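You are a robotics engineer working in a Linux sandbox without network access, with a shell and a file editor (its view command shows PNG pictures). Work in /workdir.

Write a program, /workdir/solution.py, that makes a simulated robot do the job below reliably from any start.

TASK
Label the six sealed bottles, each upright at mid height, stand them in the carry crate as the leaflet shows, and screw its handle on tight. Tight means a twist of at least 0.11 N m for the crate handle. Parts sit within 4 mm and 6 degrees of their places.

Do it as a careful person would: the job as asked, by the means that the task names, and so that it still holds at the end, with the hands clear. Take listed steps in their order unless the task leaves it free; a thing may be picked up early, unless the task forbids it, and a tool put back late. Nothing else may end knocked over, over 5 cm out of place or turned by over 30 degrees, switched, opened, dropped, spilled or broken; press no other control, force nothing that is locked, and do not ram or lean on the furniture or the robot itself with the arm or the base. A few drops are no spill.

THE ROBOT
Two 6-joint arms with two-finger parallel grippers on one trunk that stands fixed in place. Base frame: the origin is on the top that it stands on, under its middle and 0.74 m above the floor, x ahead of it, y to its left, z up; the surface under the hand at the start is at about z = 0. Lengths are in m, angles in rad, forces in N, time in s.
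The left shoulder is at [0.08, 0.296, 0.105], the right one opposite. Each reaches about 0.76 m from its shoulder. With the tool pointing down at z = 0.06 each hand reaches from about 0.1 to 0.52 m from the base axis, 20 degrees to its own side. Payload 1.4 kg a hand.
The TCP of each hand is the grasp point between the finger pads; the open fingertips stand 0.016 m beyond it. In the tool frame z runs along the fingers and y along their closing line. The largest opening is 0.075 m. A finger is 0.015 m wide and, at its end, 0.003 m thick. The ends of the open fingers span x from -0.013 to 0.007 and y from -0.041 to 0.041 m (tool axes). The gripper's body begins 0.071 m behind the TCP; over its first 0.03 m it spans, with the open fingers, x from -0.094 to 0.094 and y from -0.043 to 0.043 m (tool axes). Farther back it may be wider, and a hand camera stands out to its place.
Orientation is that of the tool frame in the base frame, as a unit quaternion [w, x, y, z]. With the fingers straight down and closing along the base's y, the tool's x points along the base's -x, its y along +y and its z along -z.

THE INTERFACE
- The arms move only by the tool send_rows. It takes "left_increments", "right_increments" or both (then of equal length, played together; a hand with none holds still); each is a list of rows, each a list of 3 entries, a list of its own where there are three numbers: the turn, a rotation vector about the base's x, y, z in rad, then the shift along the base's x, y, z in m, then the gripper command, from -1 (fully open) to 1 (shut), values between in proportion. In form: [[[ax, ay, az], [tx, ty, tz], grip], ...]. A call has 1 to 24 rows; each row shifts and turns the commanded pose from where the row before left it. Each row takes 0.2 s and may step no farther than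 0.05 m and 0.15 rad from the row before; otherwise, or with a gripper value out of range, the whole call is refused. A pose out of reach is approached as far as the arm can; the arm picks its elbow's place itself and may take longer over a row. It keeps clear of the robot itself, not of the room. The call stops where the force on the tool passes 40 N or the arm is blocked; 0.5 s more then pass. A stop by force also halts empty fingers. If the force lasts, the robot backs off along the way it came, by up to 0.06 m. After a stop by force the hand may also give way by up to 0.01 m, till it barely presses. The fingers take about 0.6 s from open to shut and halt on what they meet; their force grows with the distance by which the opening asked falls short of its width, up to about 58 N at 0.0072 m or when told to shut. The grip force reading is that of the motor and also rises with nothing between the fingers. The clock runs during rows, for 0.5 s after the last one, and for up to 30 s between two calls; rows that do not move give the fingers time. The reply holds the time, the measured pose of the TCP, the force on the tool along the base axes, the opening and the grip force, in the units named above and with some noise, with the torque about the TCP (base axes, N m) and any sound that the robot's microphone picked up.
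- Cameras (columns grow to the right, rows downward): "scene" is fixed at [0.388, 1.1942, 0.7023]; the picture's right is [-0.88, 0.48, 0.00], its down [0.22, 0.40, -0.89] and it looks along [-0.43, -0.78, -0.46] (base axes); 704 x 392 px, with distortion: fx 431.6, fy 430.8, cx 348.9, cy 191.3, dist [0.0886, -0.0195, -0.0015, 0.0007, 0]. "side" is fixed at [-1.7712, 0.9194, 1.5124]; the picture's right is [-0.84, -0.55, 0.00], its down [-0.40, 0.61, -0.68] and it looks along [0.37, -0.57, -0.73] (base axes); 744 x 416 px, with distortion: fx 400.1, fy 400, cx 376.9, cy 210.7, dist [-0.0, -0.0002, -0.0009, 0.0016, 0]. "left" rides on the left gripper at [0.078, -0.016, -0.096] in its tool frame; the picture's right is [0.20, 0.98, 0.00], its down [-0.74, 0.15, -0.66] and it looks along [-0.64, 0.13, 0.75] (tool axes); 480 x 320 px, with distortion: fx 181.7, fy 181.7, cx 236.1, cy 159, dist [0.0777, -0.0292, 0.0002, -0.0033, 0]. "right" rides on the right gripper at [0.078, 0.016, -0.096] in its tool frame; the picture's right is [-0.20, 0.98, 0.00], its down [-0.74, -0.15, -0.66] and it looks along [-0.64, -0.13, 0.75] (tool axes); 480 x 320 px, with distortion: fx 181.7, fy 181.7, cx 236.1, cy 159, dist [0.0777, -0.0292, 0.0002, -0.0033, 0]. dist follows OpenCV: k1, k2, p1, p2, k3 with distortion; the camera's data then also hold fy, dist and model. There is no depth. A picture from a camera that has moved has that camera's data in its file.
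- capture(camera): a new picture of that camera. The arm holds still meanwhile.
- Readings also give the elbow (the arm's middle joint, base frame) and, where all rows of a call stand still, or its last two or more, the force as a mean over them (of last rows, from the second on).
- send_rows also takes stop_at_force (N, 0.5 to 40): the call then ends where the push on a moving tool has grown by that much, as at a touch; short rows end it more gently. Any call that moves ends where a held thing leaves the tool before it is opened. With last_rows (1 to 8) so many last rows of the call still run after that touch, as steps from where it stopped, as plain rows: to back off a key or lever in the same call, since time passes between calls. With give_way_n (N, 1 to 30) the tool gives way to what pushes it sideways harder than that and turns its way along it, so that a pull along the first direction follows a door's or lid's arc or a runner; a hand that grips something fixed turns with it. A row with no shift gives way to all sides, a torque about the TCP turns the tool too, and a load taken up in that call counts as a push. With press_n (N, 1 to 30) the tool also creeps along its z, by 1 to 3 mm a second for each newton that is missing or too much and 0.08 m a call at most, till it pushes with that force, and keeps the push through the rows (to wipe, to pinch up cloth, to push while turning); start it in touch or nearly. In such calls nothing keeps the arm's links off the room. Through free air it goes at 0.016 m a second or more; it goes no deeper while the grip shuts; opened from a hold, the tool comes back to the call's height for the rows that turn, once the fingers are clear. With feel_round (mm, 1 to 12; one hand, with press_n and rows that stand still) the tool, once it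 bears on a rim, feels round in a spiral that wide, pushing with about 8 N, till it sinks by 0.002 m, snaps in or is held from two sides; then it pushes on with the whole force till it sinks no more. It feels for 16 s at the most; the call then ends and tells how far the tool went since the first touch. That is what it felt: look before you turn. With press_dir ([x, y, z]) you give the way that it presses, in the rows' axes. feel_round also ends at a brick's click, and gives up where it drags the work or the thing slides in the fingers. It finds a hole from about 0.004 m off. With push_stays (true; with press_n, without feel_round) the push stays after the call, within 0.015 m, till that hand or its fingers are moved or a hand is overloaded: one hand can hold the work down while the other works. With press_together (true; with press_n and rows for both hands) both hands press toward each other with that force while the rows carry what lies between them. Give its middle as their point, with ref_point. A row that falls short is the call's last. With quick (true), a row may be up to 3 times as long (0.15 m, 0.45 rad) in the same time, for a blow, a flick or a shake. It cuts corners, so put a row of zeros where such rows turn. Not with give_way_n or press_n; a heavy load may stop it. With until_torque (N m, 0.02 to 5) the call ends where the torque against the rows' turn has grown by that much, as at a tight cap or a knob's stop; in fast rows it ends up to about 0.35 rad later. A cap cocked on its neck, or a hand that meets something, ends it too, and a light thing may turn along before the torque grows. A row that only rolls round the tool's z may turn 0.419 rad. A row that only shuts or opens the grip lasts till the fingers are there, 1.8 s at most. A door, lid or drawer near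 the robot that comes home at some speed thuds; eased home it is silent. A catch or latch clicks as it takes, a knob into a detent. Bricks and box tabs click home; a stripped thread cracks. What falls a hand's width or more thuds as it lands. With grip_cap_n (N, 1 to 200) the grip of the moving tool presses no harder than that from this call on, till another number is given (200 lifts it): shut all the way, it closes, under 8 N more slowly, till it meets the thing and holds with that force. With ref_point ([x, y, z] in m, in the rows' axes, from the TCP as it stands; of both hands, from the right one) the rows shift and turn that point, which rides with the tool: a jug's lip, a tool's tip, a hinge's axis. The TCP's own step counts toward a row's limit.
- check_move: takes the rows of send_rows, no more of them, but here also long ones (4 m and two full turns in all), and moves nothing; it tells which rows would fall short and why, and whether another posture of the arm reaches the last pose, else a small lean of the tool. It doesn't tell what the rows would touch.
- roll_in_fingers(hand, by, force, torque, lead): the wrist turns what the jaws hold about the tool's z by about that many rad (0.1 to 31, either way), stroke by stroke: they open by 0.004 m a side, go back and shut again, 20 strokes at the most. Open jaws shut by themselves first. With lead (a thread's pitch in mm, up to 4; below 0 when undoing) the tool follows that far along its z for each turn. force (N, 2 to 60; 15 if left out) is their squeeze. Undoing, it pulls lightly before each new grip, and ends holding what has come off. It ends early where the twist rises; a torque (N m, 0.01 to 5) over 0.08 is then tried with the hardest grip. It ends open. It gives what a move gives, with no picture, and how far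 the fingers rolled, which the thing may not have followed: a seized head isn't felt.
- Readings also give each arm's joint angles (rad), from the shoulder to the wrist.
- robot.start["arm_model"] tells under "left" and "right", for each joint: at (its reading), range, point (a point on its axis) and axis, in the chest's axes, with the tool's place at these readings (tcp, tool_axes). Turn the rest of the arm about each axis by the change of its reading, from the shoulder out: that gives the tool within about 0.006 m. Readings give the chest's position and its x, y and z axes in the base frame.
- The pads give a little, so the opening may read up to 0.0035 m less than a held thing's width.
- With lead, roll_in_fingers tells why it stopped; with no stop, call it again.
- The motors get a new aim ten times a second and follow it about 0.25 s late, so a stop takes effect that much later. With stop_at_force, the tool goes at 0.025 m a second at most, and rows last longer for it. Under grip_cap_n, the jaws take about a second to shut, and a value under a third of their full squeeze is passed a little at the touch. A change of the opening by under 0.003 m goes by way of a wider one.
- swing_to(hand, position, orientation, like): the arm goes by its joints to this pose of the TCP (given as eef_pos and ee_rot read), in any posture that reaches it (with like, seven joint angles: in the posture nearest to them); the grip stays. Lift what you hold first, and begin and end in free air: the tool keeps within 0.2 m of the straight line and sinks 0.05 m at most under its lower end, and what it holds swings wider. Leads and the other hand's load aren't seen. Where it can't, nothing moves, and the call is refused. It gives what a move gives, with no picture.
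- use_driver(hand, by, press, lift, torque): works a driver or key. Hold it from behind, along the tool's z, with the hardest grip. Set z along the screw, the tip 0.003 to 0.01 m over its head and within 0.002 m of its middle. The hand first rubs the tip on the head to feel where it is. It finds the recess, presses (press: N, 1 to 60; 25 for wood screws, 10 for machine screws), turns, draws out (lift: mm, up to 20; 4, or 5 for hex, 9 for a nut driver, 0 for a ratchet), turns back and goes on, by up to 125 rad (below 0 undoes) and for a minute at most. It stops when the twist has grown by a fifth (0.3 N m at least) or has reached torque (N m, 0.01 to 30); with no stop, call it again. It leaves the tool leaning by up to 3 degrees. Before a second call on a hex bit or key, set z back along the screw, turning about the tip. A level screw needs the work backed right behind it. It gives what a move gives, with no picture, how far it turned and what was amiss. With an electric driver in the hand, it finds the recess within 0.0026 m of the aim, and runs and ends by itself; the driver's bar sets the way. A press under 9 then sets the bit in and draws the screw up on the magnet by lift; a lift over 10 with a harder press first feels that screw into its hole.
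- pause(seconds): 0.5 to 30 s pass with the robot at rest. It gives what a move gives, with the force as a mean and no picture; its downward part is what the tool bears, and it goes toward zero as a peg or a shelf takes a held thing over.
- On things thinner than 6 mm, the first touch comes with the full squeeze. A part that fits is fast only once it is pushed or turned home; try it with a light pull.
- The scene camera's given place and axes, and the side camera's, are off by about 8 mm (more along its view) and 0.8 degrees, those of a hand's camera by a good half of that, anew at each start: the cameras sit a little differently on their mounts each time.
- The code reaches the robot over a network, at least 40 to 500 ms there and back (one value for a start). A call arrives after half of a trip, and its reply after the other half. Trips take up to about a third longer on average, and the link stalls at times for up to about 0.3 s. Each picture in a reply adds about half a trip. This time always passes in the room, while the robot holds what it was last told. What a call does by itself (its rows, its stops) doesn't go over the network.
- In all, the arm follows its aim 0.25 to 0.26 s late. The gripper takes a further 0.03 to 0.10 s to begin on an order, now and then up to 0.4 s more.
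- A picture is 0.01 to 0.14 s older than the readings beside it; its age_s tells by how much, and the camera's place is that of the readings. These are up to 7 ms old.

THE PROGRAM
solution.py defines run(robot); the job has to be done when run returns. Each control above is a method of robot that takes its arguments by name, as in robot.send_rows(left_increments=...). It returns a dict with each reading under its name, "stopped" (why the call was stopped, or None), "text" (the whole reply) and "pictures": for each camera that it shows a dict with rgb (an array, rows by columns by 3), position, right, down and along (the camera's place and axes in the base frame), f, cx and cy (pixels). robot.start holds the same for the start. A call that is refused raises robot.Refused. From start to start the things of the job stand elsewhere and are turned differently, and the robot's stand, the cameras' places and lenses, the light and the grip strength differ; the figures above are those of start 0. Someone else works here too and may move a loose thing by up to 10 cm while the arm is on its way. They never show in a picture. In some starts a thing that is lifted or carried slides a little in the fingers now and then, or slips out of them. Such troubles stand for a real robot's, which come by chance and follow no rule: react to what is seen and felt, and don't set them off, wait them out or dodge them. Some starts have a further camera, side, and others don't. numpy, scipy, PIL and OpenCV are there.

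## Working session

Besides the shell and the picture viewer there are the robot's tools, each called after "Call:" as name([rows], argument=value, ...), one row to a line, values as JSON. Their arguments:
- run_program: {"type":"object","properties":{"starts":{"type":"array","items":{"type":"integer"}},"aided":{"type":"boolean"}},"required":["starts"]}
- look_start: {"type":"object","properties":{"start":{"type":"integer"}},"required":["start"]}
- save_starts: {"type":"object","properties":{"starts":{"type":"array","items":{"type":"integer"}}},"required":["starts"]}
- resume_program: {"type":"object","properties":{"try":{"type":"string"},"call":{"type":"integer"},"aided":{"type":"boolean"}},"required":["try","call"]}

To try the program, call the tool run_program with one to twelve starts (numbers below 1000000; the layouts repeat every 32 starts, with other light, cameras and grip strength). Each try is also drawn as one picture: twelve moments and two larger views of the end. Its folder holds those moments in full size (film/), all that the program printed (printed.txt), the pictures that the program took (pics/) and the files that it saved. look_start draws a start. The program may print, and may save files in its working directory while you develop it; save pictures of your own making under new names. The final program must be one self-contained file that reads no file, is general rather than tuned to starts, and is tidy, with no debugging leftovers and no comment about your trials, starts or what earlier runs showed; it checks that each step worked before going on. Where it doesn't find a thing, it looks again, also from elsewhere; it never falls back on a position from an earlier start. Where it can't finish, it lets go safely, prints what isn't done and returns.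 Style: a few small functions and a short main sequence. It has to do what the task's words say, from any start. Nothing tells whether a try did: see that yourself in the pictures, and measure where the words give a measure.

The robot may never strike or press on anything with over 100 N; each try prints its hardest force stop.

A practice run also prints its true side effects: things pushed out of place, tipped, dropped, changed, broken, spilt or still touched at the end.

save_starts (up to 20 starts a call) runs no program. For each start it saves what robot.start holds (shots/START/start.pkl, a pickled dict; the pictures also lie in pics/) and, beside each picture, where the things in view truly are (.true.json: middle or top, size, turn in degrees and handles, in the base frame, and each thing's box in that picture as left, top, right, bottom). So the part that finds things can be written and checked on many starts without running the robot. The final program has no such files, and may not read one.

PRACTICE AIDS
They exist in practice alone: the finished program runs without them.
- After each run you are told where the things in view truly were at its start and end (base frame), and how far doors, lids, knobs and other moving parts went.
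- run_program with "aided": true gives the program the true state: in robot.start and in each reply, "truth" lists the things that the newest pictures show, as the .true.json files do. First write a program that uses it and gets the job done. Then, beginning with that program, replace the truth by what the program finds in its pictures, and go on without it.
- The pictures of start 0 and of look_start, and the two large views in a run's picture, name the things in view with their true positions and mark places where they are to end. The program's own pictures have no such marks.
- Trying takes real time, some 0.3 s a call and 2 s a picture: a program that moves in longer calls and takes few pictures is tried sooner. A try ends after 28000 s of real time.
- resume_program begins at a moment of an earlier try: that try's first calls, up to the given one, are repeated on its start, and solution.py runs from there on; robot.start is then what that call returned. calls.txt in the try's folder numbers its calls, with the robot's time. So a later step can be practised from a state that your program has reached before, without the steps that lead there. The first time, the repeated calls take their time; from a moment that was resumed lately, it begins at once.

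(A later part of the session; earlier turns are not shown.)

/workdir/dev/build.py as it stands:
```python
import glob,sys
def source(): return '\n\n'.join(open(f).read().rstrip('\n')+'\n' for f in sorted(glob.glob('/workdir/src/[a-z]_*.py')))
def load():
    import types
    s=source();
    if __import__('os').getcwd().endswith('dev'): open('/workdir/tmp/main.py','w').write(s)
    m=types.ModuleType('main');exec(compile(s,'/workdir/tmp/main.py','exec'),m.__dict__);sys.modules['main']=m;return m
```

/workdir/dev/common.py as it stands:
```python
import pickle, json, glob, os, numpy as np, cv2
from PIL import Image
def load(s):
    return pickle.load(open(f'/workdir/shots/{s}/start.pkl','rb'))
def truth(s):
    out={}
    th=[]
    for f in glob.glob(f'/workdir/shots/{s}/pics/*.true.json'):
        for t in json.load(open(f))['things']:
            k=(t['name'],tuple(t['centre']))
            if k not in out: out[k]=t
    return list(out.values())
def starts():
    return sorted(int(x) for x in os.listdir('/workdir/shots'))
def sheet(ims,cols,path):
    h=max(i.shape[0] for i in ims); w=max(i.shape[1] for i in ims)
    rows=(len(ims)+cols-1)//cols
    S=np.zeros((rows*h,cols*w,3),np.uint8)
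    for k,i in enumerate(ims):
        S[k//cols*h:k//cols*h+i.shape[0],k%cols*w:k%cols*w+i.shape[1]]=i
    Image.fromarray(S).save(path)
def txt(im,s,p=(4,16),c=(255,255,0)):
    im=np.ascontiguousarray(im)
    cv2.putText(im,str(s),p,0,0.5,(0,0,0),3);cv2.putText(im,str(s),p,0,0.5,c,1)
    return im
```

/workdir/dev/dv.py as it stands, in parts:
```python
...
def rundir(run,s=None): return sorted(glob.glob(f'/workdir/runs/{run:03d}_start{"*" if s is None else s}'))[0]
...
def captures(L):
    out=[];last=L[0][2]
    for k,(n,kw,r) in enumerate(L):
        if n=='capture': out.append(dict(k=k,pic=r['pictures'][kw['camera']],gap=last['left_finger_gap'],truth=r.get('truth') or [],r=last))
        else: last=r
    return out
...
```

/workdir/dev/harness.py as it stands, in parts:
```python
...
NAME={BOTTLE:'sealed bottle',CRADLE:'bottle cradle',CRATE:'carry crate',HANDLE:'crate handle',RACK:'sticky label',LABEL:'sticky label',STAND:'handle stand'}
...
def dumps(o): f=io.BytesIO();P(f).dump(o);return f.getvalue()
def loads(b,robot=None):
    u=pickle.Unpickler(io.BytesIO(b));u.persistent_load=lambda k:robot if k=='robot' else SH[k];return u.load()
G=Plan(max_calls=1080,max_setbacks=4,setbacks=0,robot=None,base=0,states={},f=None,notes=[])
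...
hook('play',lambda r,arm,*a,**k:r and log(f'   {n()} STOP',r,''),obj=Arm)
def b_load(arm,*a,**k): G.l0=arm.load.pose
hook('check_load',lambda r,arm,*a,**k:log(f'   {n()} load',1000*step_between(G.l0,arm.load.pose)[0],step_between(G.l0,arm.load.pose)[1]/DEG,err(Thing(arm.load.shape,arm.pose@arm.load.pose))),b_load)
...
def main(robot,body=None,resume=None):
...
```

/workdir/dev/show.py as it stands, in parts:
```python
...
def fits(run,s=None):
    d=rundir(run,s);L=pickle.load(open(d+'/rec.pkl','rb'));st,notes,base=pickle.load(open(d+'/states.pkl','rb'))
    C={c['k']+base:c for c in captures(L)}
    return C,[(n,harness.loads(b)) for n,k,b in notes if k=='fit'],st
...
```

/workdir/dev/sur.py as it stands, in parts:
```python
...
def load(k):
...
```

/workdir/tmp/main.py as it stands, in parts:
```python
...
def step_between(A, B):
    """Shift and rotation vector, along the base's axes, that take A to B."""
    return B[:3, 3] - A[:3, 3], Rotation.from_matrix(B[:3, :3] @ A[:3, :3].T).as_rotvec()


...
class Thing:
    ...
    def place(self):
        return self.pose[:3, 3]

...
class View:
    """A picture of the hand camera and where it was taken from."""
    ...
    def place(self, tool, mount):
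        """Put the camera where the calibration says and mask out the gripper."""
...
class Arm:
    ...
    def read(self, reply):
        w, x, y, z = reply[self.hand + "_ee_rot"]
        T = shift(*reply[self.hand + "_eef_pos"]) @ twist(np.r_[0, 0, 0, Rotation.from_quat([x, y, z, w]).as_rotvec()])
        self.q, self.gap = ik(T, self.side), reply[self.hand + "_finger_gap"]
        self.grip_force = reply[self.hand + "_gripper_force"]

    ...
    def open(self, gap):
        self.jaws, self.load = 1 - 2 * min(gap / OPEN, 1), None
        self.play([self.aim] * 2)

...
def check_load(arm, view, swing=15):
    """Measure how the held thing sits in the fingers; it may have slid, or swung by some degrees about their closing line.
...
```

```bash
cd /workdir/runs; for d in 037_start200002 038_start300008 038_start400012 038_start400023 043_start800047; do echo == $d; grep -v "share\|views 19\|fit label views" $d/log.txt | cut -c1-140 | grep -B4 -A1 "STOP.*left the tool"; done; ls 043_start900051; head -c 1500 043_start900051/printed.txt; ls /workdir/runs/043* -d; ls /workdir/runs | tail -5
```

```text
== 037_start200002
   offsets [ 0.   0.2 -1.4  1.6  1.3  3.5] mount [-6.1  0.2  5.5]
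[683 t1594] tighten
   685 fit handle views 1 move [11.5 -3.  -0.1] rot [ 0.  -0.  -1.2] hits 0.40 err [12.6  0.2] z 126.0 tilt 0 yaw -70.2/-94.0
   688 settle [-2.8 -0.6 -3.8] [-0.7  1.  -0.2] pitch 18
   690 STOP stopped in row 4 (left hand): the held thing left the tool; the commanded pose is now the measured one clock: 1640.2
left_eef_pos: [0.4282, 0.4254, 0.1932]
== 038_start300008
   124 gap 36.7 > 36.7
[124 t258] stick_label r 0.21 az -21
   126 load [-0.7  0.  -0.4] [-0.  -0.3 -0. ] err [ 0.2 -2.1] z 116.0 tilt 1 yaw 178.7/180.0
   126 fit bottle views 1 move [ 0.2 -4.  -0.3] rot [-0.   0.   0.9] hits 0.67 err [-0.6 -3.1] z 43.0 tilt 90 yaw -90.8/0.0
   128 STOP stopped in row 8 (left hand): the held thing left the tool; the commanded pose is now the measured one 
   128 PRINT setback: stopped in row 8 (left hand): the held thing left the tool; the commanded pose is now the measured one
== 038_start400012
   216 fit bottle views 1 move [ 2.3  1.9 -0.9] rot [ 0.1  0.2 -0. ] hits 0.49 err [3.4 0.9] z 79.0 tilt 0 yaw 0.0/141.0
   218 settle [-0.1 -0.6  0.8] [ 0.2 -0.3  0. ] pitch 30
   221 gap 31.6 > 31.6
[221 t463] lay_in_cradle r 0.31 az 38
   222 STOP stopped in row 13 (left hand): the held thing left the tool; the commanded pose is now the measured one 
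   222 PRINT setback: stopped in row 13 (left hand): the held thing left the tool; the commanded pose is now the measured one
== 038_start400023
   589 fit bottle views 1 move [-2.9  1.6 -0.4] rot [ 0.7  0.3 -0. ] hits 0.50 err [3.  2.7] z 79.0 tilt 0 yaw 163.4/115.0
   592 settle [-0.2  0.7  0.5] [ 0.1 -0.1  0.1] pitch 15
   595 gap 31.9 > 31.9
[595 t1234] put_in_crate
   596 STOP stopped in row 19 (left hand): the held thing left the tool; the commanded pose is now the measured one 
   596 PRINT setback: stopped in row 19 (left hand): the held thing left the tool; the commanded pose is now the measured one
== 043_start800047
   718 turn_bar False 1.3 [-0.11, -0.02, 0.08]
[720 t1847] tighten
   723 fit handle views 1 move [-0.1 -1.2 -0. ] rot [-0. -0. -3.] hits 0.48 err [-0.2 -6.1] z 126.0 tilt 0 yaw -100.0/-99.0
   726 settle [ 0.6 -0.5  1. ] [ 0.  -0.1 -0.3] pitch 18
   731 STOP stopped in row 10 (left hand): the held thing left the tool; the commanded pose is now the measured one 
   731 turn_bar False 3.4 [-0.03, -0.01, 0.08]
calls.txt
film
film.png
log.txt
pics
printed.txt
rec.pkl
solution.py
states.pkl
104 setback: stopped in row 10 (left hand): the held thing left the tool; the commanded pose is now the measured one
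312 setback: stopped in row 15 (left hand): the held thing left the tool; the commanded pose is now the measured one
355 setback: a place is out of reach
398 setback: a place is out of reach
Enough('setbacks') call 398 run:2334>attempt:2306>b_letgo:74
/workdir/runs/043_start400032
/workdir/runs/043_start400055
/workdir/runs/043_start400063
/workdir/runs/043_start700040
/workdir/runs/043_start800047
/workdir/runs/043_start900051
043_start400055
043_start400063
043_start700040
043_start800047
043_start900051
```

```bash
cd /workdir/dev; head -12 ../runs/043_start400063/calls.txt | cut -c1-200; python - <<'E'
import pickle,numpy as np
from dv import *
L=pickle.load(open(rundir(43,'400063')+'/rec.pkl','rb'))
t=0;rows=0;caps=0;gaps=[]
for k,(n,kw,r) in enumerate(L[1:],1):
    if n=='capture': caps+=1; 
    c=r.get('clock')
    nr=len(kw.get('left_increments',kw.get('right_increments',[])))
    rows+=nr
    if c is not None:
        gaps.append((c-t-0.2*nr-(0.5 if nr else 0),k,n)); t=c
print(len(L),caps,rows,t)
g=np.array([x[0] for x in gaps]); print(np.median(g),g.sum(),np.sort(g)[::-1][:30].round(1))
print(L[2][2].keys())
E
ls -la --time-style=full-iso ../runs/043_start400063/pics | sed -n '4,8p;$p'; ls ../runs/043_start400063/pics | wc -l
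```

```text
1 1.8 s send_rows
2 3.6 s send_rows
3 5.4 s send_rows
4 9.6 s send_rows
5 10.6 s send_rows
6 10.7 s capture
7 12.1 s send_rows
8 12.2 s capture
9 13.9 s send_rows
10 14.0 s capture
11 15.5 s send_rows
12 15.6 s capture
733 107 5753 1654.5
0.10000000000006826 191.3999999999999 [14.4  4.4  4.2  4.1  4.1  4.1  4.1  4.1  2.3  2.2  2.2  1.5  1.5  1.5  1.5  1.5  1.4  1.4  1.2  1.   1.   1.   0.9  0.9  0.9  0.9  0.9  0.9  0.8  0.8]
dict_keys(['stopped', 'text', 'clock', 'left_eef_pos', 'left_ee_rot', 'left_ft_force', 'left_moment', 'left_finger_gap', 'left_gripper_force', 'left_joint angles', 'left_elbow', 'right_eef_pos', 'right_ee_rot', 'right_ft_force', 'right_moment', 'right_finger_gap', 'right_gripper_force', 'right_joint angles', 'right_elbow', "right joints allow a turn about the tool's z of", 'chest position', 'chest axes', 'truth', 'pictures'])
-rw-r--r-- 1 agent agent    276 1970-01-01 00:00:00.000000000 +0000 000_left.json
-rw-r--r-- 1 agent agent 214101 1970-01-01 00:00:00.000000000 +0000 000_left.png
-rw-r--r-- 1 agent agent    279 1970-01-01 00:00:00.000000000 +0000 000_right.json
-rw-r--r-- 1 agent agent 207385 1970-01-01 00:00:00.000000000 +0000 000_right.png
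-rw-r--r-- 1 agent agent    275 1970-01-01 00:00:00.000000000 +0000 000_scene.json
-rw-r--r-- 1 agent agent 219197 1970-01-01 00:00:00.000000000 +0000 786_left.png
222
```

```bash
cd /workdir; grep -v "share\|views 19\|fit label views" runs/043_start400055/log.txt | cut -c1-150 | grep -n "lay_in\|take_label\|set_label\|press\|fit bottle\|load\|setback" | sed -n '1,52p'
```

```text
6:   44 fit bottle views 1 move [ 2.3 -1.5  0.4] rot [-0.3  0.1  0. ] hits 0.45 err [ 3.5 -2.3] z 79.0 tilt 0 yaw -0.0/40.0
9:[49 t77] lay_in_cradle r 0.17 az -41
10:   51 load [ 2.8 -0.9 -2.9] [ 0.5  0.  -0. ] err [-0.3  1.5] z 124.0 tilt 25 yaw -45.9/-8.0
13:[58 t99] take_label
16:[68 t118] set_label r 0.30 az -63
17:   70 load [-4.8  0.  -2.8] [-0. -2. -0.] err [-1.9 -2.4] z 111.0 tilt 1 yaw 179.7/-179.0
18:   70 fit bottle views 1 move [ 3.3 -7.7 -0.2] rot [-0.1  0.  -1.2] hits 0.51 err [-0.2 -2.4] z 43.0 tilt 90 yaw -91.5/0.0
20:[76 t133] press_label r 0.31 az -63
21:   78 fit bottle views 1 move [-0.  -1.9 -0. ] rot [-0.   0.  -1.1] hits 0.44 err [-0.2 -4.3] z 43.0 tilt 90 yaw -92.7/0.0
23:   84 fit bottle views 1 move [-0.1  3.1 -0.1] rot [-0.   0.  -0.3] hits 0.34 err [-0.3 -1.3] z 43.0 tilt 90 yaw -93.0/0.0
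25:   pressed [([0.204, 0.027, 0.064], 1, 180.0)]
27:   86 fit bottle views 1 move [ 1.3 -2.2 -0.1] rot [-0.   0.  -1.4] hits 0.36 err [ 1.  -3.5] z 43.0 tilt 90 yaw 175.4/0.0
30:   92 load [11.1  0.1 -4.7] [ 0.   1.6 -0. ] err [ 0.8 -1.2] z 121.0 tilt 10 yaw 93.0/-15.0
32:   95 load [ 2.5  0.  -1.5] [0.1 0.8 0. ] err [-3.3  3. ] z 99.0 tilt 3 yaw -115.5/136.0
34:   101 fit bottle views 1 move [ 5.5 -4.5 -0.6] rot [0.5 0.6 0. ] hits 0.58 err [0.3 1.5] z 79.0 tilt 0 yaw -114.9/137.0
37:   104 fit bottle views 1 move [-0.4 -2.1  2. ] rot [-0.1  0.4  0. ] hits 0.48 err [-0.6 -5.2] z 79.0 tilt 0 yaw -0.0/18.0
40:[109 t201] lay_in_cradle r 0.20 az -82
41:   111 load [ 1.3 -0.8 -3.7] [ 0.4 -0.8 -0. ] err [-1.4  1.4] z 128.0 tilt 24 yaw -7.8/9.0
44:[118 t222] take_label
47:[128 t245] set_label r 0.30 az -63
48:   130 load [-3.5  0.1 -2.1] [-0.  -1.5  0. ] err [-2.   0.9] z 117.0 tilt 3 yaw 179.9/180.0
49:   130 fit bottle views 1 move [ 3.8 -7.6 -0.3] rot [-0.1  0.  -1. ] hits 0.50 err [ 0.2 -2.3] z 43.0 tilt 90 yaw -91.4/0.0
51:[136 t263] press_label r 0.31 az -63
52:   138 fit bottle views 1 move [-2.4 -3.1 -0.7] rot [-0.   0.   0.7] hits 0.50 err [-2.2 -5.5] z 43.0 tilt 90 yaw -90.7/0.0
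54:   144 fit bottle views 1 move [-0.4  0.9 -0.2] rot [-0.1  0.  -0.2] hits 0.45 err [-2.6 -4.6] z 43.0 tilt 90 yaw -90.8/0.0
56:   pressed [([0.208, 0.024, 0.064], 10, -180.0)]
58:   146 fit bottle views 1 move [ 1.   1.6 -0.4] rot [-0.1  0.  -1. ] hits 0.48 err [-1.6 -2.9] z 43.0 tilt 90 yaw -1.4/0.0
61:   152 load [10.6  1.4 -5.3] [-0.4  1.4  0. ] err [-1.9 -1.4] z 123.0 tilt 10 yaw 75.3/8.0
63:   155 load [ 0.4  0.7 -0.9] [-0.3 -0.1  0. ] err [-0.9  4.9] z 100.0 tilt 2 yaw -118.6/174.0
65:   161 fit bottle views 1 move [ 0.2 -2.7  0.3] rot [-0.   0.4 -0. ] hits 0.51 err [0.3 2.1] z 79.0 tilt 0 yaw -118.2/175.0
68:   163 fit bottle views 1 move [-1.8  0.3 -0.3] rot [ 0.1 -0.1  0. ] hits 0.63 err [3.5 1.6] z 79.0 tilt 0 yaw -0.0/134.0
71:[169 t334] lay_in_cradle r 0.23 az 14
72:   171 load [ 2.1  0.2 -3.1] [-0.   0.1  0. ] err [-2.3  0.6] z 127.0 tilt 25 yaw -103.9/28.0
75:[178 t357] take_label
78:[188 t379] set_label r 0.30 az -63
79:   190 load [0.7 0.1 0.1] [-0.  -0.3 -0. ] err [-2.1  0.2] z 115.0 tilt 1 yaw 180.0/-180.0
80:   190 fit bottle views 1 move [ 4.3 -7.9  0.6] rot [-0.1  0.  -1.3] hits 0.37 err [-0.  -3.1] z 43.0 tilt 90 yaw -92.0/0.0
82:[196 t397] press_label r 0.31 az -63
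83:   198 fit bottle views 1 move [-2.7 -2.5 -0.1] rot [-0.  0.  1.] hits 0.48 err [-2.7 -4.6] z 43.0 tilt 90 yaw -91.0/0.0
85:   204 fit bottle views 1 move [ 1.6  3.4 -0.7] rot [-0.1  0.  -0. ] hits 0.40 err [-1.2 -1.2] z 43.0 tilt 90 yaw -91.0/0.0
87:   pressed [([0.203, 0.023, 0.064], 2, 179.0)]
89:   206 fit bottle views 1 move [-1.8 -2.  -0.7] rot [-0.1  0.  -0.4] hits 0.40 err [-3.  -3.2] z 43.0 tilt 90 yaw 177.0/0.0
92:   212 load [ 3.3 -0.3 -6.4] [ 0.2 -1.4 -0. ] err [-1.2  0.5] z 125.0 tilt 7 yaw 91.5/35.0
94:   214 load [-0.5  1.1  0. ] [-0.3 -0.2  0. ] err [2.1 0.6] z 97.0 tilt 2 yaw -177.7/126.0
96:   220 fit bottle views 1 move [ 0.3 -0.9 -0.2] rot [ 0.2 -0.2 -0. ] hits 0.58 err [2.3 1.6] z 79.0 tilt 0 yaw -178.2/125.0
99:   222 fit bottle views 1 move [1.6 0.4 0.3] rot [-0.4  0.   0. ] hits 0.52 err [ 3.9 -1.7] z 79.0 tilt 0 yaw -0.0/-9.0
102:[227 t462] lay_in_cradle r 0.24 az -25
103:   229 load [ 3.1  0.6 -3.7] [-0.2  0.1  0. ] err [-1.1  1.7] z 125.0 tilt 25 yaw -62.0/-71.0
106:[236 t485] take_label
109:[246 t507] set_label r 0.30 az -63
110:   248 load [-4.9 -0.  -2.6] [ 0.  -1.2 -0. ] err [-2.  -2.8] z 119.0 tilt 1 yaw 179.8/-179.0
111:   248 fit bottle views 1 move [  2.5 -16.4   0.1] rot [-0.   0.  -1.8] hits 0.52 err [-0.8 -5. ] z 43.0 tilt 90 yaw -92.5/-1.0
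```

```bash
cd /workdir/dev; python - <<'E'
import pickle,numpy as np
from dv import *
L=pickle.load(open(rundir(43,'400055')+'/rec.pkl','rb'))
def tr(k):
    r=L[k][2]; T=r.get('truth') or []
    near=[t for t in T if (t['name'] in('sealed bottle','sticky label','bottle cradle')) and abs(t['centre'][0]-.2)<.07 and abs(t['centre'][1]-.03)<.09]
    print(k,L[k][0][:4],len(L[k][1].get('left_increments',[])),np.round(1000*np.array(r['left_eef_pos'])),r['left_ft_force'],round(1000*r['left_finger_gap'],1),[(t['name'][-6:],[round(1000*c) for c in t['centre']],t['yaw'],t['tilt']) for t in near])
for k in list(range(172,179))+list(range(229,237))+list(range(248,257)): tr(k)
E
```

```text
172 send 12 [197.  34. 172.] [-0.2, -0.5, -2.3] 32.3 [('bottle', [201, 74, 110], 26.0, 27), ('cradle', [203, 44, 18], -90.0, 0)]
173 send 12 [197.  37. 176.] [1.0, -0.6, -1.5] 32.3 [('bottle', [202, 77, 114], 27.0, 28), ('cradle', [203, 44, 18], -90.0, 0)]
174 send 4 [196.  39. 169.] [1.0, -2.8, 3.4] 32.3 [('bottle', [200, 80, 109], 27.0, 28), ('cradle', [203, 44, 18], -90.0, 0)]
175 send 1 [196.  39. 169.] [-0.1, -2.0, 2.0] 32.1 [('bottle', [200, 80, 109], 27.0, 28), ('cradle', [203, 44, 18], -90.0, 0)]
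176 send 24 [197. -52.  45.] [1.3, -2.3, 3.7] 32.1 [('bottle', [203, 24, 43], -1.0, 92), ('cradle', [203, 44, 18], -90.0, 0)]
177 send 2 [197. -51.  44.] [-0.1, -1.0, 2.3] 46.5 [('bottle', [203, 25, 43], 0.0, 90), ('cradle', [203, 44, 18], -90.0, 0)]
178 send 4 [197. -49.  88.] [-0.6, 0.4, -1.5] 46.5 [('bottle', [203, 25, 43], 0.0, 90), ('cradle', [203, 44, 18], -90.0, 0)]Traceback (most recent call last):
  File "<stdin>", line 8, in <module>
  File "<stdin>", line 7, in tr
KeyError: 'left_eef_pos'
```

```bash
cd /workdir/dev; cat > tr.py <<'E'
"""tr.py run start x y radius a b [a b ...]: live truth near a place"""
import pickle,numpy as np,sys
from dv import *
L=pickle.load(open(rundir(int(sys.argv[1]),sys.argv[2])+'/rec.pkl','rb'));x,y,R=map(float,sys.argv[3:6]);A=list(map(int,sys.argv[6:]))
for a,b in zip(A[::2],A[1::2]):
  for k in range(a,b+1):
    r=L[k][2]; T=r.get('truth') or []
    if 'left_eef_pos' not in r: print(k,'capture');continue
    near=[t for t in T if np.hypot(t['centre'][0]-x,t['centre'][1]-y)<R]
    print(k,len(L[k][1].get('left_increments',[])),np.round(1000*np.array(r['left_eef_pos'])).astype(int),r['left_ft_force'],round(1000*r['left_finger_gap'],1),*[f"{t['name'][-6:]}{[round(1000*c) for c in t['centre']]} {t['yaw']:.0f}/{t.get('tilt')}" for t in near])
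E
python tr.py 43 400055 .2 .03 .09 230 236 249 255
```

```text
230 12 [198  33 172] [0.2, 0.9, -2.3] 32.0 bottle[203, 74, 111] -72/27 cradle[203, 44, 18] -90/0
231 12 [198  36 175] [1.3, 0.2, -2.8] 32.0 bottle[203, 76, 114] -71/27 cradle[203, 44, 18] -90/0
232 4 [197  37 168] [0.7, -2.6, 3.1] 32.0 bottle[201, 79, 108] -72/28 cradle[203, 44, 18] -90/0
233 1 [197  38 168] [-0.1, -1.6, 2.7] 32.3 bottle[201, 79, 108] -72/28 cradle[203, 44, 18] -90/0
234 24 [198 -60  48] [0.0, -1.1, 0.5] 32.6 bottle[203, 18, 43] -1/90 cradle[203, 45, 18] -90/0
235 2 [198 -60  48] [0.8, 0.3, 0.0] 46.3 bottle[203, 18, 43] -1/90 cradle[203, 45, 18] -90/0
236 3 [196 -51  91] [0.6, 0.3, -2.3] 46.3 bottle[203, 18, 43] -1/90 cradle[203, 45, 18] -90/0
249 16 [202  14  87] [-0.1, -0.6, -1.1] 36.8 bottle[203, 18, 43] -1/90  label[205, 18, 84] 178/1 cradle[203, 45, 18] -90/0
250 12 [202  15  86] [-0.5, 0.0, 0.1] 36.8 bottle[203, 18, 43] -2/90  label[205, 19, 83] 178/1 cradle[203, 45, 18] -90/0
251 3 [200  13  84] [0.5, -0.1, 5.7] 36.8 bottle[203, 17, 43] 0/90  label[204, 17, 82] 178/0 cradle[203, 45, 18] -90/0
252 2 [200  12  82] [-1.2, 2.1, 9.4] 36.8 bottle[203, 16, 43] 0/90  label[203, 16, 80] 178/0 cradle[203, 45, 18] -90/0
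253 2 [200  14  71] [1.5, -0.7, 2.8] 48.0 bottle[204, 17, 43] -2/89  label[202, 16, 64] 180/5 cradle[204, 45, 18] -90/0
254 5 [201  16 101] [0.0, 0.6, -4.0] 48.2 bottle[204, 18, 73] -23/76  label[202, 22, 94] -179/15 cradle[204, 45, 18] -90/0
255 4 [201   7 116] [-0.5, 2.7, -1.9] 66.0 bottle[203, -1, 41] 12/97 cradle[203, 46, 18] -90/0
```

```bash
cd /workdir/runs; for d in 043*; do echo "$d: $(grep -B1 pressed $d/log.txt | grep "label" | grep -v pressed | awk '{printf "%s/%s ",$3,$6}')"; grep pressed $d/log.txt | sed 's/.*\], \([0-9]*\), \(.*\))\].*/\1,\2/' | cut -c1-12 | tr '\n' ' '; echo; done; cd ../dev; python - <<'E'
import pickle,numpy as np
from dv import *
for s in ('400063','700040','800047'):
    L=pickle.load(open(rundir(43,s)+'/rec.pkl','rb'))
    T=[r for n,k,r in L if r.get('truth')]
    for r in T[::-1]:
        ls=[t for t in r['truth'] if t['name']=='sticky label']
        if len(ls)>=5: break
    print(s,[(round(1000*t['centre'][2]),t['tilt'],t['yaw']) for t in ls],[(round(1000*t['centre'][2]),t['tilt']) for t in r['truth'] if t['name']=='sealed bottle'],[t['yaw'] for t in r['truth'] if t['name']=='carry crate'])
print(ls[0])
E
```

```text
043_start400032: 74.7/75.5 
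2,179.0 
043_start400055: 77.6/76.5 78.0/79.4 79.6/79.5 
1,180.0 10,-180.0 2,179.0 
043_start400063: 77.0/76.5 76.8/76.5 76.8/76.5 77.4/75.5 78.3/76.5 78.0/77.5 
3,180.0 0,180.0 1,179.0 0,179.0 0,179.0 0,178.0 
043_start700040: 74.8/74.5 74.0/74.5 75.5/75.5 75.0/75.6 72.1/74.5 
1,-180.0 3,179.0 1,180.0 3,-180.0 3,180.0 
043_start800047: 73.7/75.5 74.4/75.5 76.0/75.5 75.3/75.5 76.8/75.5 71.5/69.5 
0,-179.0 7,180.0 2,180.0 1,179.0 1,180.0 3,179.0 
043_start900051: 76.5/75.5 78.3/76.5 76.4/75.5 
3,-180.0 0,-180.0 1,180.0 
400063 [(80, 90, 173.0), (80, 90, 174.0), (81, 90, -8.0), (80, 90, 177.0), (81, 90, -2.0), (81, 90, -3.0)] [(83, 0), (83, 0), (83, 0), (83, 0), (83, 0), (83, 0)] [-1.0]
700040 [(78, 90, 94.0), (78, 90, -87.0), (80, 90, -84.0), (79, 90, 96.0), (79, 90, -87.0), (4, 180, 60.0)] [(83, 0), (83, 0), (83, 0), (83, 0), (83, 0), (83, 0)] [-85.0]
800047 [(80, 90, -160.0), (80, 90, 19.0), (74, 90, 19.0), (80, 90, -162.0), (79, 90, 17.0), (80, 90, -159.0)] [(83, 0), (83, 0), (83, 0), (83, 0), (83, 0), (83, 0)] [-162.0]
{'name': 'sticky label', 'centre': [0.291, 0.244, 0.08], 'size': [0.037, 0.04, 0.008], 'yaw': -160.0, 'tilt': 90, 'foot_top_z': [0.059, 0.1]}
```

```bash
cd /workdir/dev; cat > laystat.py <<'E'
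import pickle,numpy as np,sys,glob,re
for d in sorted(glob.glob(f'/workdir/runs/{int(sys.argv[1]):03d}_*')):
    L=pickle.load(open(d+'/rec.pkl','rb'));out=[]
    lines=[l for l in open(d+'/log.txt') if l.startswith('[')]
    for a,b in zip(lines,lines[1:]):
        if 'lay_in_cradle' in a:
            k0,k=int(a[1:].split()[0]),int(b[1:].split()[0])
            def get(k):
                T=L[k][2].get('truth') or []
                c=next((t for t in T if t['name']=='bottle cradle'),None)
                if c is None: return None
                bo=min((t for t in T if t['name']=='sealed bottle'),key=lambda t:np.linalg.norm(np.subtract(t['centre'],c['centre'])[:2]))
                ax=np.array([np.cos(np.radians(c['yaw'])),np.sin(np.radians(c['yaw']))])
                dv=1000*np.subtract(bo['centre'],c['centre'])[:2]
                return dv@ax-78.5*np.sin(np.radians(bo['tilt'])),1000*bo['centre'][2]-78.5*np.cos(np.radians(bo['tilt'])),bo['tilt'],c
            r=get(k);t=get(k-4)
            if r and t: out.append('touch(%.0f,%.0f,%d)>%.0f/%d'%(*t[:3],r[0],r[2]));c=r[3]
    print(d[-6:],c['centre'],c['yaw'],*out)
E
python laystat.py 43
```

```text
Traceback (most recent call last):
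  File "/workdir/dev/laystat.py", line 18, in <module>
    print(d[-6:],c['centre'],c['yaw'],*out)
                 ^
NameError: name 'c' is not defined
```

```bash
cd /workdir/dev; sed -i 's/r=get(k);t=get(k-4)/r=get(k);t=get(k-4);c=dict(centre=0,yaw=0)/; s/^    lines=/    c=dict(centre=0,yaw=0);lines=/' laystat.py; python laystat.py 43; python tr.py 43 400032 .2 .2 .2 50 58; grep -n "^\[" ../runs/043_start400032/log.txt | head -30
```

```text
400032 0 0
400055 [0.203, 0.045, 0.018] -90.0 touch(-73,39,28)>-58/90 touch(-71,39,28)>-58/90 touch(-73,40,28)>-60/90 touch(-72,39,28)>-52/90
400063 [0.152, 0.195, 0.018] -91.0 touch(-72,39,32)>-57/90 touch(-64,37,25)>-52/90 touch(-64,37,25)>-56/90 touch(-67,38,25)>-60/90 touch(-65,37,24)>-58/90
700040 [0.253, 0.245, 0.018] -91.0 touch(-80,45,33)>-61/90 touch(-76,43,31)>-62/90 touch(-74,42,30)>-62/90 touch(-75,42,30)>-64/90 touch(-73,40,29)>-66/90
800047 [0.204, 0.246, 0.018] -91.0 touch(-74,43,31)>-62/90 touch(-70,40,29)>-62/90 touch(-73,42,30)>-63/90 touch(-70,40,30)>-61/90 touch(-73,42,31)>-61/90 touch(-74,42,30)>-59/90
900051 [0.201, 0.142, 0.018] -90.0 touch(-75,41,29)>-60/90 touch(-74,40,28)>-60/90 touch(-73,41,28)>-63/90
50 capture
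51 12 [195  40 170] [1.1, -0.5, -2.3] 31.9 bottle[201, 76, 110] -106/26 bottle[275, 202, 79] 50/0 bottle[9, 148, 79] 95/0 bottle[284, 363, 79] 7/0 cradle[203, 45, 18] -90/0
52 12 [195  41 174] [0.2, -0.1, -2.6] 31.9 bottle[201, 77, 114] -106/26 bottle[275, 202, 79] 50/0 bottle[9, 148, 79] 95/0 bottle[284, 363, 79] 7/0 cradle[203, 45, 18] -90/0
53 4 [195  40 166] [0.9, -2.0, 0.0] 31.9 bottle[200, 77, 107] -106/28 bottle[275, 202, 79] 50/0 bottle[9, 148, 79] 95/0 bottle[284, 363, 79] 7/0 cradle[203, 45, 18] -90/0
54 1 [195  40 166] [0.5, -0.6, -0.4] 32.2 bottle[200, 77, 107] -106/28 bottle[275, 202, 79] 50/0 bottle[9, 148, 79] 95/0 bottle[284, 363, 79] 7/0 cradle[203, 45, 18] -90/0
55 24 [200 -57  50] [1.1, -2.8, 3.7] 32.3 bottle[204, 17, 45] -135/86 bottle[275, 202, 79] 50/0 bottle[9, 148, 79] 95/0 bottle[284, 363, 79] 7/0 cradle[203, 46, 18] -90/0
56 2 [203 -55  49] [1.0, -1.7, 2.2] 45.9 bottle[203, 16, 43] -124/88 bottle[275, 202, 79] 50/0 bottle[9, 148, 79] 95/0 bottle[284, 363, 79] 7/0 cradle[203, 46, 18] -90/0
57 4 [199 -44  91] [0.5, 1.0, -3.0] 46.0
58 3 [174 -96  97] [-0.9, 5.3, -2.8] 48.8
2:[3 t6] survey
20:[42 t60] pick_up
24:[48 t87] lay_in_cradle r 0.17 az -41
28:[57 t112] take_label
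32:[66 t130] set_label r 0.31 az -63
36:[74 t146] press_label r 0.32 az -64
42:[82 t164] raise_up
45:[85 t171] let_go
46:[87 t175] survey
67:[126 t229] pick_up
71:[134 t268] lay_in_cradle r 0.17 az -108
75:[137 t276] let_go
76:[138 t279] put_back
79:[142 t288] let_go
80:[143 t291] put_back
83:[152 t312] survey
```

```bash
cd /workdir/dev; sed -n '3,4p;24,28p' ../runs/043_start400032/log.txt | cut -c1-170;  grep "fit cradle views" ../runs/043_*/log.txt | cut -c18-170 | awk '{$3="";$4="";$5="";print}' | sed 's/move.*hits/hits/' | head -50
```

```text
   offsets [-0.   0.2  0.5  1.   1.4 -0.6] mount [ 1.7 -0.4 -0.7]
   42 fit crate views 19 move [ 2.8 -1.1 -0.9] rot [-0.3  0.9 -1.7] hits 0.53 err [ 1.8 -3.1] z 31.0 tilt 0 yaw 88.3/-92.0
[48 t87] lay_in_cradle r 0.17 az -41
   50 load [-1.  -0.7 -2.2] [ 0.3 -1.1 -0. ] err [ 0.5 -3.1] z 127.0 tilt 24 yaw -45.0/-105.0
   50 fit cradle views 1 move [-2.   1.3  0.1] rot [-0.   0.  -0.1] hits 0.49 err [-3. -2.] z 18.0 tilt 0 yaw -89.4/-90.0
   52 settle [-0.  -0.9 -0.5] [ 0.1  0.3 -0.3] pitch 5
[57 t112] take_label
400032/log.txt: 42    19 hits 0.55 err [-1. -3.3] z 18.0 tilt 0 yaw -89.3/-90.0
400032/log.txt: 42    19 hits 0.27 err [-1.5 31.4] z 18.0 tilt 0 yaw 90.8/-90.0
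400032/log.txt: 50    1 hits 0.49 err [-3. -2.] z 18.0 tilt 0 yaw -89.4/-90.0
400032/log.txt: 126    19 hits 0.46
400032/log.txt: 126    19 hits 0.46
400032/log.txt: 126    19 hits 0.21
400032/log.txt: 136    1 hits 0.49
400055/log.txt: 42    19 hits 0.47 err [-1.6 -2.3] z 18.0 tilt 0 yaw -89.9/-90.0
400055/log.txt: 42    19 hits 0.24 err [-1.4 33.7] z 18.0 tilt 0 yaw 90.1/-90.0
400055/log.txt: 51    1 hits 0.67 err [-3.3 0.8] z 18.0 tilt 0 yaw -90.5/-90.0
400055/log.txt: 111    1 hits 0.50 err [-3.5 0.8] z 18.0 tilt 0 yaw -90.4/-90.0
400055/log.txt: 171    1 hits 0.59 err [-4.1 1.3] z 18.0 tilt 0 yaw -90.7/-90.0
400055/log.txt: 229    1 hits 0.53 err [-3.2 0.9] z 18.0 tilt 0 yaw -90.7/-90.0
400055/log.txt: 303    19 hits 0.47 err [ 0.7 -2.1] z 18.0 tilt 0 yaw -90.4/-90.0
400055/log.txt: 303    19 hits 0.47 err [ 0.7 -2.1] z 18.0 tilt 0 yaw -90.4/-90.0
400055/log.txt: 303    19 hits 0.18 err [ 0.1 32.9] z 18.0 tilt 0 yaw -89.3/-90.0
400055/log.txt: 359    19 hits 0.50 err [ 0.9 -0.9] z 18.0 tilt 0 yaw -90.1/-90.0
400055/log.txt: 359    19 hits 0.50 err [ 1. -1.] z 18.0 tilt 0 yaw -90.1/-90.0
400055/log.txt: 359    19 hits 0.13 err [-34.1 2.3] z 18.0 tilt 0 yaw -114.0/-90.0
400055/log.txt: 423    19 hits 0.52 err [-0.4 -1.2] z 18.0 tilt 0 yaw -90.6/-90.0
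400055/log.txt: 423    19 hits 0.43 err [-0.8 -1.4] z 18.0 tilt 0 yaw -91.0/-90.0
400055/log.txt: 423    19 hits 0.19 err [-0.3 33.5] z 18.0 tilt 0 yaw -90.2/-90.0
400063/log.txt: 42    19 hits 0.45 err [ 1.1 -4.3] z 18.0 tilt 0 yaw -89.2/-90.0
400063/log.txt: 42    19 hits 0.18 err [ 1.8 -38.8] z 18.0 tilt 0 yaw -89.0/-90.0
400063/log.txt: 51    1 hits 0.49 err [ 1.3 -1.7] z 18.0 tilt 0 yaw -88.9/-90.0
400063/log.txt: 125    1 hits 0.37 err [ 0.2 -7. ] z 18.0 tilt 0 yaw -89.0/-90.0
400063/log.txt: 185    1 hits 0.60 err [ 3.9 -6.9] z 18.0 tilt 0 yaw -89.5/-90.0
400063/log.txt: 248    1 hits 0.62 err [ 3.9 -6.5] z 18.0 tilt 0 yaw -89.6/-91.0
400063/log.txt: 311    1 hits 0.60 err [ 3.7 -5.9] z 18.0 tilt 0 yaw -89.9/-91.0
400063/log.txt: 372    1 hits 0.63 err [ 3.7 -5.5] z 18.0 tilt 0 yaw -90.1/-91.0
700040/log.txt: 42    19 hits 0.47 err [0.7 0.6] z 18.0 tilt 0 yaw -91.2/-90.0
700040/log.txt: 42    19 hits 0.21 err [ 135.6 -501.2] z 18.0 tilt 0 yaw 10.6/-90.0
700040/log.txt: 52    1 hits 0.33 err [0.7 1.5] z 18.0 tilt 0 yaw -90.7/-90.0
700040/log.txt: 111    1 hits 0.59 err [-0.2 0. ] z 18.0 tilt 0 yaw -91.2/-90.0
700040/log.txt: 201    19 hits 0.49 err [0.2 1.2] z 18.0 tilt 0 yaw -91.2/-90.0
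700040/log.txt: 201    19 hits 0.49 err [0.2 1.2] z 18.0 tilt 0 yaw -91.2/-90.0
700040/log.txt: 201    19 hits 0.28 err [ 1. 37.3] z 18.0 tilt 0 yaw 89.5/-90.0
700040/log.txt: 210    1 hits 0.55 err [-0.1 1. ] z 18.0 tilt 0 yaw -91.5/-90.0
700040/log.txt: 270    1 hits 0.63 err [0.1 0. ] z 18.0 tilt 0 yaw -91.4/-90.0
700040/log.txt: 330    1 hits 0.61 err [0. 1.1] z 18.0 tilt 0 yaw -91.7/-91.0
700040/log.txt: 389    1 hits 0.61 err [-0. -0.] z 18.0 tilt 0 yaw -91.9/-91.0
700040/log.txt: 451    19 hits 0.48 err [0.6 1.5] z 18.0 tilt 0 yaw -91.6/-91.0
700040/log.txt: 451    19 hits 0.33 err [-1.2 2.6] z 18.0 tilt 0 yaw -89.7/-91.0
700040/log.txt: 451    19 hits 0.13 err [ -6.2 -32.5] z 18.0 tilt 0 yaw 82.2/-91.0
700040/log.txt: 500    19 hits 0.52 err [0.8 1.9] z 18.0 tilt 0 yaw -91.3/-91.0
700040/log.txt: 500    19 hits 0.35 err [-0.5 1.9] z 18.0 tilt 0 yaw -89.6/-91.0
700040/log.txt: 500    19 hits 0.21 err [ -0.5 -31. ] z 18.0 tilt 0 yaw 88.6/-91.0
700040/log.txt: 548    19 hits 0.51 err [1. 1.2] z 18.0 tilt 0 yaw -91.5/-91.0
700040/log.txt: 548    19 hits 0.40 err [-0.4 0.7] z 18.0 tilt 0 yaw -93.0/-91.0
700040/log.txt: 548    19 hits 0.13 err [-1.9 34.9] z 18.0 tilt 0 yaw -96.8/-91.0
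```

```bash
cd /workdir/dev; python - <<'E'
import pickle,numpy as np
from dv import *
for s,ks in (('400032',(52,53,55)),('400055',(173,174,176,231,232,234)),('800047',(52,53,54,55,56))):
    L=pickle.load(open(rundir(43,s)+'/rec.pkl','rb'))
    for k in ks:
        R=L[k][1].get('left_increments')
        if R: print(s,k,len(R),np.round(1000*np.sum([r[1] for r in R],0),1),np.round(np.sum([r[0] for r in R],0)/np.pi*180,1),np.round(1000*(np.array(L[k][2]['left_eef_pos'])-L[k-1][2].get('left_eef_pos',0)),1))
E
```

```text
400032 52 12 [0.2 2.2 4.1] [ 0.2 -0.4 -0.1] [0.2 1.3 3.6]
400032 53 4 [  0.1   0.8 -13.9] [3.4 1.6 0.3] [ 0.2 -1.2 -8.4]
400032 55 24 [   1.2  -91.2 -125.3] [-19.1  -0.1  -0.2] [   4.8  -96.8 -115.3]
400055 173 12 [0.4 3.4 3.8] [ 0.2 -0.4  0.2] [0.7 2.8 3.8]
400055 174 4 [ -0.2   0.5 -14.3] [1.7 0.8 0. ] [-1.4  1.8 -6.5]
400055 176 24 [  -1.1  -90.7 -127.4] [-8.   0.2 -0.1] [   1.7  -90.5 -124.6]
400055 231 12 [-0.6  3.2  3.2] [ 0.2 -0.4  0.2] [-0.9  2.6  2.9]
400055 232 4 [  0.4   0.5 -14. ] [1.8 0.8 0. ] [-0.7  1.7 -6.4]
400055 234 24 [  -1.2  -90.8 -127.2] [-8.   0.2 -0.1] [   1.1  -97.2 -120.8]
800047 52 12 [  1.4  -1.7 -11.6] [2.9 5.4 0.1] [180.6 238.9 170. ]
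800047 53 12 [4.  1.8 3.5] [ 0.5 -1.2  0.1] [3.7 1.7 3.8]
800047 54 4 [  0.5   0.3 -14.8] [ 2.4  5.6 -0.3] [ 3.7  0.  -8.2]
800047 55 1 [0. 0. 0.] [0. 0. 0.] [ 0.5 -0.2 -0.1]
800047 56 24 [  17.5  -88.3 -125.8] [-9.   8.1 -0.5] [  13.3  -83.  -125.3]
```

```bash
cd /workdir/dev; grep -v "share\|fit label views" ../runs/043_start700040/log.txt | cut -c1-150 | grep -B7 -A1 "160 PRINT"; python - <<'E'
import pickle,numpy as np,glob
for d in sorted(glob.glob('/workdir/runs/04[0-3]*')):
    L=pickle.load(open(d+'/rec.pkl','rb'));prev=None
    for k,(n,kw,r) in enumerate(L):
        T=r.get('truth')
        if not T: continue
        if prev and 'left_eef_pos' in r:
            for t in T:
                same=[p for p in prev if p['name']==t['name']]
                if same and len(same)==sum(p['name']==t['name'] for p in T):
                    dd=min(np.linalg.norm(np.subtract(p['centre'],t['centre'])) for p in same)
                    if dd>.015 and np.linalg.norm(np.subtract(t['centre'],r['left_eef_pos']))>.14 and t['name']!='sticky label' and L[k-1][0]!='capture' or (dd>.015 and t['name']!='sticky label' and np.linalg.norm(np.subtract(t['centre'],r['left_eef_pos']))>.14): print(d[-15:],k,t['name'],t['centre'],round(dd,3),r['left_eef_pos'])
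        prev=T
E
```

```text
   147 settle [0.3 0.8 0.7] [0.2 0.  0.2] pitch 10
   150 gap 32.5 > 32.5
   152 load [2.4 0.5 9.2] [-0.2  2.2  0. ] err [  1.3 -23.7] z 126.0 tilt 24 yaw 84.0/84.0
[152 t291] stand_down r 0.21 az -21
   154 load [ 9.2 -1.3 -3.4] [ 0.4  3.7 -0. ] err [  6.2 -16.6] z 103.0 tilt 15 yaw 113.8/112.0
   156 settle [ 0.2  0.6 -0.4] [ 0.1  0.1 -0.1] pitch 22
   160 fit bottle views 1 move [10.1  1.   0.4] rot [ 0.1 -0.2 -0. ] hits 0.23 err [ 23.8 -30.4] z 79.0 tilt 0 yaw 114.2/113.0
   160 PRINT setback: a thing is not where it was
[160 t307] let_go
040_start500000 2 filling funnel [0.21, -0.453, 0.041] 0.176 [0.389, 0.221, 0.1279]
040_start500009 1349 crate handle [0.397, 0.063, 0.014] 0.119 [0.4786, -0.0052, 0.1647]
041_start500000 2 filling funnel [0.21, -0.453, 0.041] 0.176 [0.389, 0.221, 0.1279]
042_start500000 2 filling funnel [0.21, -0.453, 0.041] 0.176 [0.389, 0.221, 0.1279]
```

```bash
cd /workdir/dev; python - <<'E'
import pickle,numpy as np,glob
L=pickle.load(open(glob.glob('/workdir/runs/042_start500000')[0]+'/rec.pkl','rb'))
for k in (0,1,2,3,4): print(k,[(t['centre']) for t in L[k][2].get('truth',[]) if t['name']=='filling funnel'])
E
python tr.py 43 700040 .25 .22 .13 147 151; cat > ld.py <<'E'
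"""ld.py run start call... : check_load replays; green = fit"""
from show import *
import copy
run,s=int(sys.argv[1]),sys.argv[2];C,F,st=fits(run,s);ims=[]
for call in map(int,sys.argv[3:]):
    im=C[call]['pic']['rgb'];ims.append(txt(cv2.resize(im,(768,512))[::-1,::-1].copy(),call))
sheet(ims,2,'/workdir/tmp/a.png')
E
python ld.py 43 700040 152 154
```

```text
0 []
1 [[0.386, -0.453, 0.041]]
2 [[0.21, -0.453, 0.041]]
3 [[0.21, -0.453, 0.041], [0.298, -0.453, 0.041]]
4 [[0.21, -0.453, 0.041]]
147 15 [254 158  43] [-0.6, 0.6, -0.3] 54.0 bottle[253, 227, 43] 0/90  label[254, 231, 64] 179/3 cradle[253, 245, 18] -90/0
148 1 [254 158  43] [-0.5, -0.9, -0.5] 32.5 bottle[253, 227, 43] 0/90  label[254, 231, 64] 179/3 cradle[253, 245, 18] -90/0
149 3 [254 158  43] [1.2, -0.2, -0.4] 32.5 bottle[253, 227, 43] 0/90  label[254, 231, 64] 179/3 cradle[253, 245, 18] -90/0
150 22 [255 210 190] [0.2, -0.1, -3.7] 32.5 bottle[260, 239, 125] 84/24  label[261, 260, 129] 176/67 cradle[253, 245, 18] -90/0
151 1 [254 210 191] [-0.1, -0.5, -3.9] 31.9 bottle[260, 239, 126] 84/24  label[261, 260, 131] 176/67 cradle[253, 245, 18] -90/0
```

View /workdir/tmp/a.png

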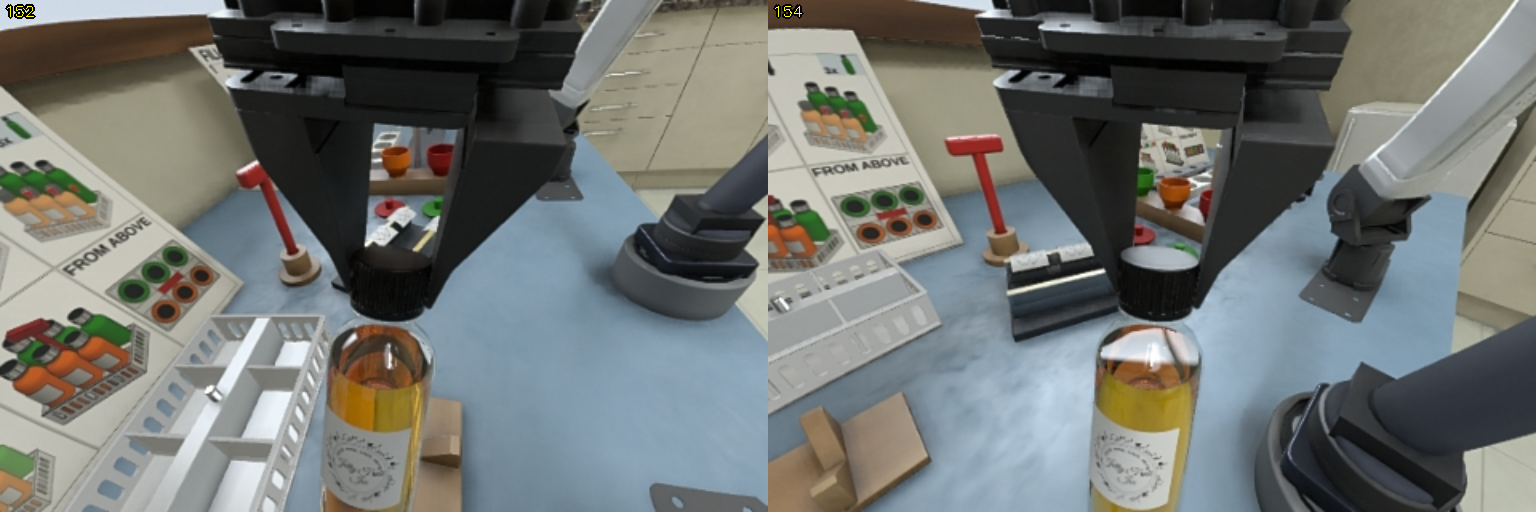

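```bash
cd /workdir/dev; cat ed.py; python - <<'E'
s=open('harness.py').read()
s=s.replace("def b_load(arm,*a,**k): G.l0=arm.load.pose","def b_load(arm,view,swing=15):\n    G.l0=arm.load.pose;G.notes.append((n(),'load',dumps((arm.load.shape,arm.load.pose,arm.load.thing.colour,view.tool,view.pose,swing,arm.gain))))")
open('harness.py','w').write(s)
E
cat > replay.py <<'E'
"""replay.py run start: runs the present code against the recorded replies (only valid while it is unchanged); rewrites states.pkl"""
import sys,os,pickle,glob,harness
d=glob.glob(f'/workdir/runs/{int(sys.argv[1]):03d}_start{sys.argv[2]}')[0];L=pickle.load(open(d+'/rec.pkl','rb'))
class R:
    Refused=KeyError;start=L[0][2];k=0
    def __getattr__(s,name):
        def call(**kw):
            s.k+=1;assert L[s.k][0]==name,(s.k,name);return L[s.k][2]
        return call
w='/workdir/tmp/rp_start'+sys.argv[2];os.makedirs(w,exist_ok=True);os.chdir(w)
harness.rec.Rec.save=lambda s:None
harness.main(R());os.system(f'cp states.pkl {d}/')
E
time (for s in 400032 400055 400063 700040 800047 900051; do echo $s; done | xargs -P2 -n1 python replay.py 43)
```

```text
import glob
def path(k): return glob.glob(f'/workdir/src/{k}_*.py')[0]
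def sub(k,a,b):
    p=path(k);s=open(p).read();assert s.count(a)==1,(p,a,s.count(a));open(p,'w').write(s.replace(a,b))
def cut(k,a,b,new):
    p=path(k);s=open(p).read();i=s.index(a);j=s.index(b,i+1) if b else len(s);open(p,'w').write(s[:i]+new+s[j:])
85 setback: something is in the way
137 setback: something is in the way
142 setback: something is in the way
153 setback: out of reach
Enough('setbacks') call 153 run:2334>attempt:2306>b_letgo:75
AssertionError((614, 'send_rows')) call 613 run:2332>attempt:2306>work:2316>handle_step:2258>mount_handle:2204>open:1038>play:974>call:7>call:8
262 setback: the label is not on the bottle
317 setback: the grip missed
382 setback: out of reach
452 setback: stopped in row 3 (left hand): the force on the tool passed its limit at 40 N (the readings are from after the stop); the commanded pose is now the measured one
Enough('setbacks') call 452 run:2334>attempt:2306>b_letgo:75
370 setback: forced drop
753 done
ran to the end at call 753 t 1936.1
104 setback: stopped in row 10 (left hand): the held thing left the tool; the commanded pose is now the measured one
AssertionError((182, 'send_rows')) call 181 run:2332>attempt:2306>work:2316>labelling_step:143>labelling_step:1912>label_cradled:1895>take_label:1666>go_to:1374>travel:1013>follow:996>play:974>call:7>call:8
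160 setback: a thing is not where it was
409 setback: forced drop
459 setback: the grip missed
507 setback: the grip missed
876 done
ran to the end at call 876 t 1877.1
real	3m15.637s
user	6m20.335s
sys	0m2.002s
```

```bash
cd /workdir/dev; cat > evload.py <<'E'
"""evload.py run... : check_load on recorded views against the truth"""
from show import *
import glob
M=harness.M
def cases(runs):
    for run in runs:
        for d in sorted(glob.glob(f'/workdir/runs/{run:03d}_*')):
            L=pickle.load(open(d+'/rec.pkl','rb'));st,notes,base=pickle.load(open(d+'/states.pkl','rb'));C={c['k']+base:c for c in captures(L)}
            for n,k,b in notes:
                if k=='load' and n in C: yield d[-6:],n,C[n],harness.loads(b),L[n-base][2].get('truth')
def one(s,n,c,rec,T):
    shape,pose,colour,tool,cam,swing,gain=rec
    v=View(c['pic'],c['gap'],gain);v.place(tool,inv(tool)@cam)
    arm=Plan(load=Plan(shape=shape,pose=pose,thing=Thing(shape,pose,colour)));M.check_load(arm,v,swing)
    P=Thing(shape,tool@arm.load.pose);t=min((t for t in T if t['name']==harness.NAME[shape]),key=lambda t:np.linalg.norm(t['centre']-P.middle))
    return s,n,swing,1000*(P.middle-t['centre']),np.arccos(P.pose[2,2])/DEG-t['tilt'],t['tilt'],step_between(pose,arm.load.pose)[1][1]/DEG
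if __name__=='__main__':
    R=[one(*c) for c in cases(map(int,sys.argv[1:])) if c[3][0] is BOTTLE]
    for r in R:
        if abs(r[4])>3 or np.linalg.norm(r[3])>9: print(*r[:4],'dtilt %.1f tilt %d swung %.1f'%r[4:])
    print(len(R),'rms',np.sqrt(np.mean([r[3]**2 for r in R],0)),np.median([abs(r[4]) for r in R]),np.mean([r[4] for r in R]))
    print([r[5] for r in R if r[2]==33])
E
time python evload.py 43
```

```text
Traceback (most recent call last):
  File "/workdir/dev/evload.py", line 18, in <module>
    R=[one(*c) for c in cases(map(int,sys.argv[1:])) if c[3][0] is BOTTLE]
       ~~~^^^^
  File "/workdir/dev/evload.py", line 15, in one
    P=Thing(shape,tool@arm.load.pose);t=min((t for t in T if t['name']==harness.NAME[shape]),key=lambda t:np.linalg.norm(t['centre']-P.middle))
                                        ~~~^^^^^^^^^^^^^^^^^^^^^^^^^^^^^^^^^^^^^^^^^^^^^^^^^^^^^^^^^^^^^^^^^^^^^^^^^^^^^^^^^^^^^^^^^^^^^^^^^^^^
ValueError: min() iterable argument is empty

real	0m0.801s
user	0m0.790s
sys	0m0.086s
```

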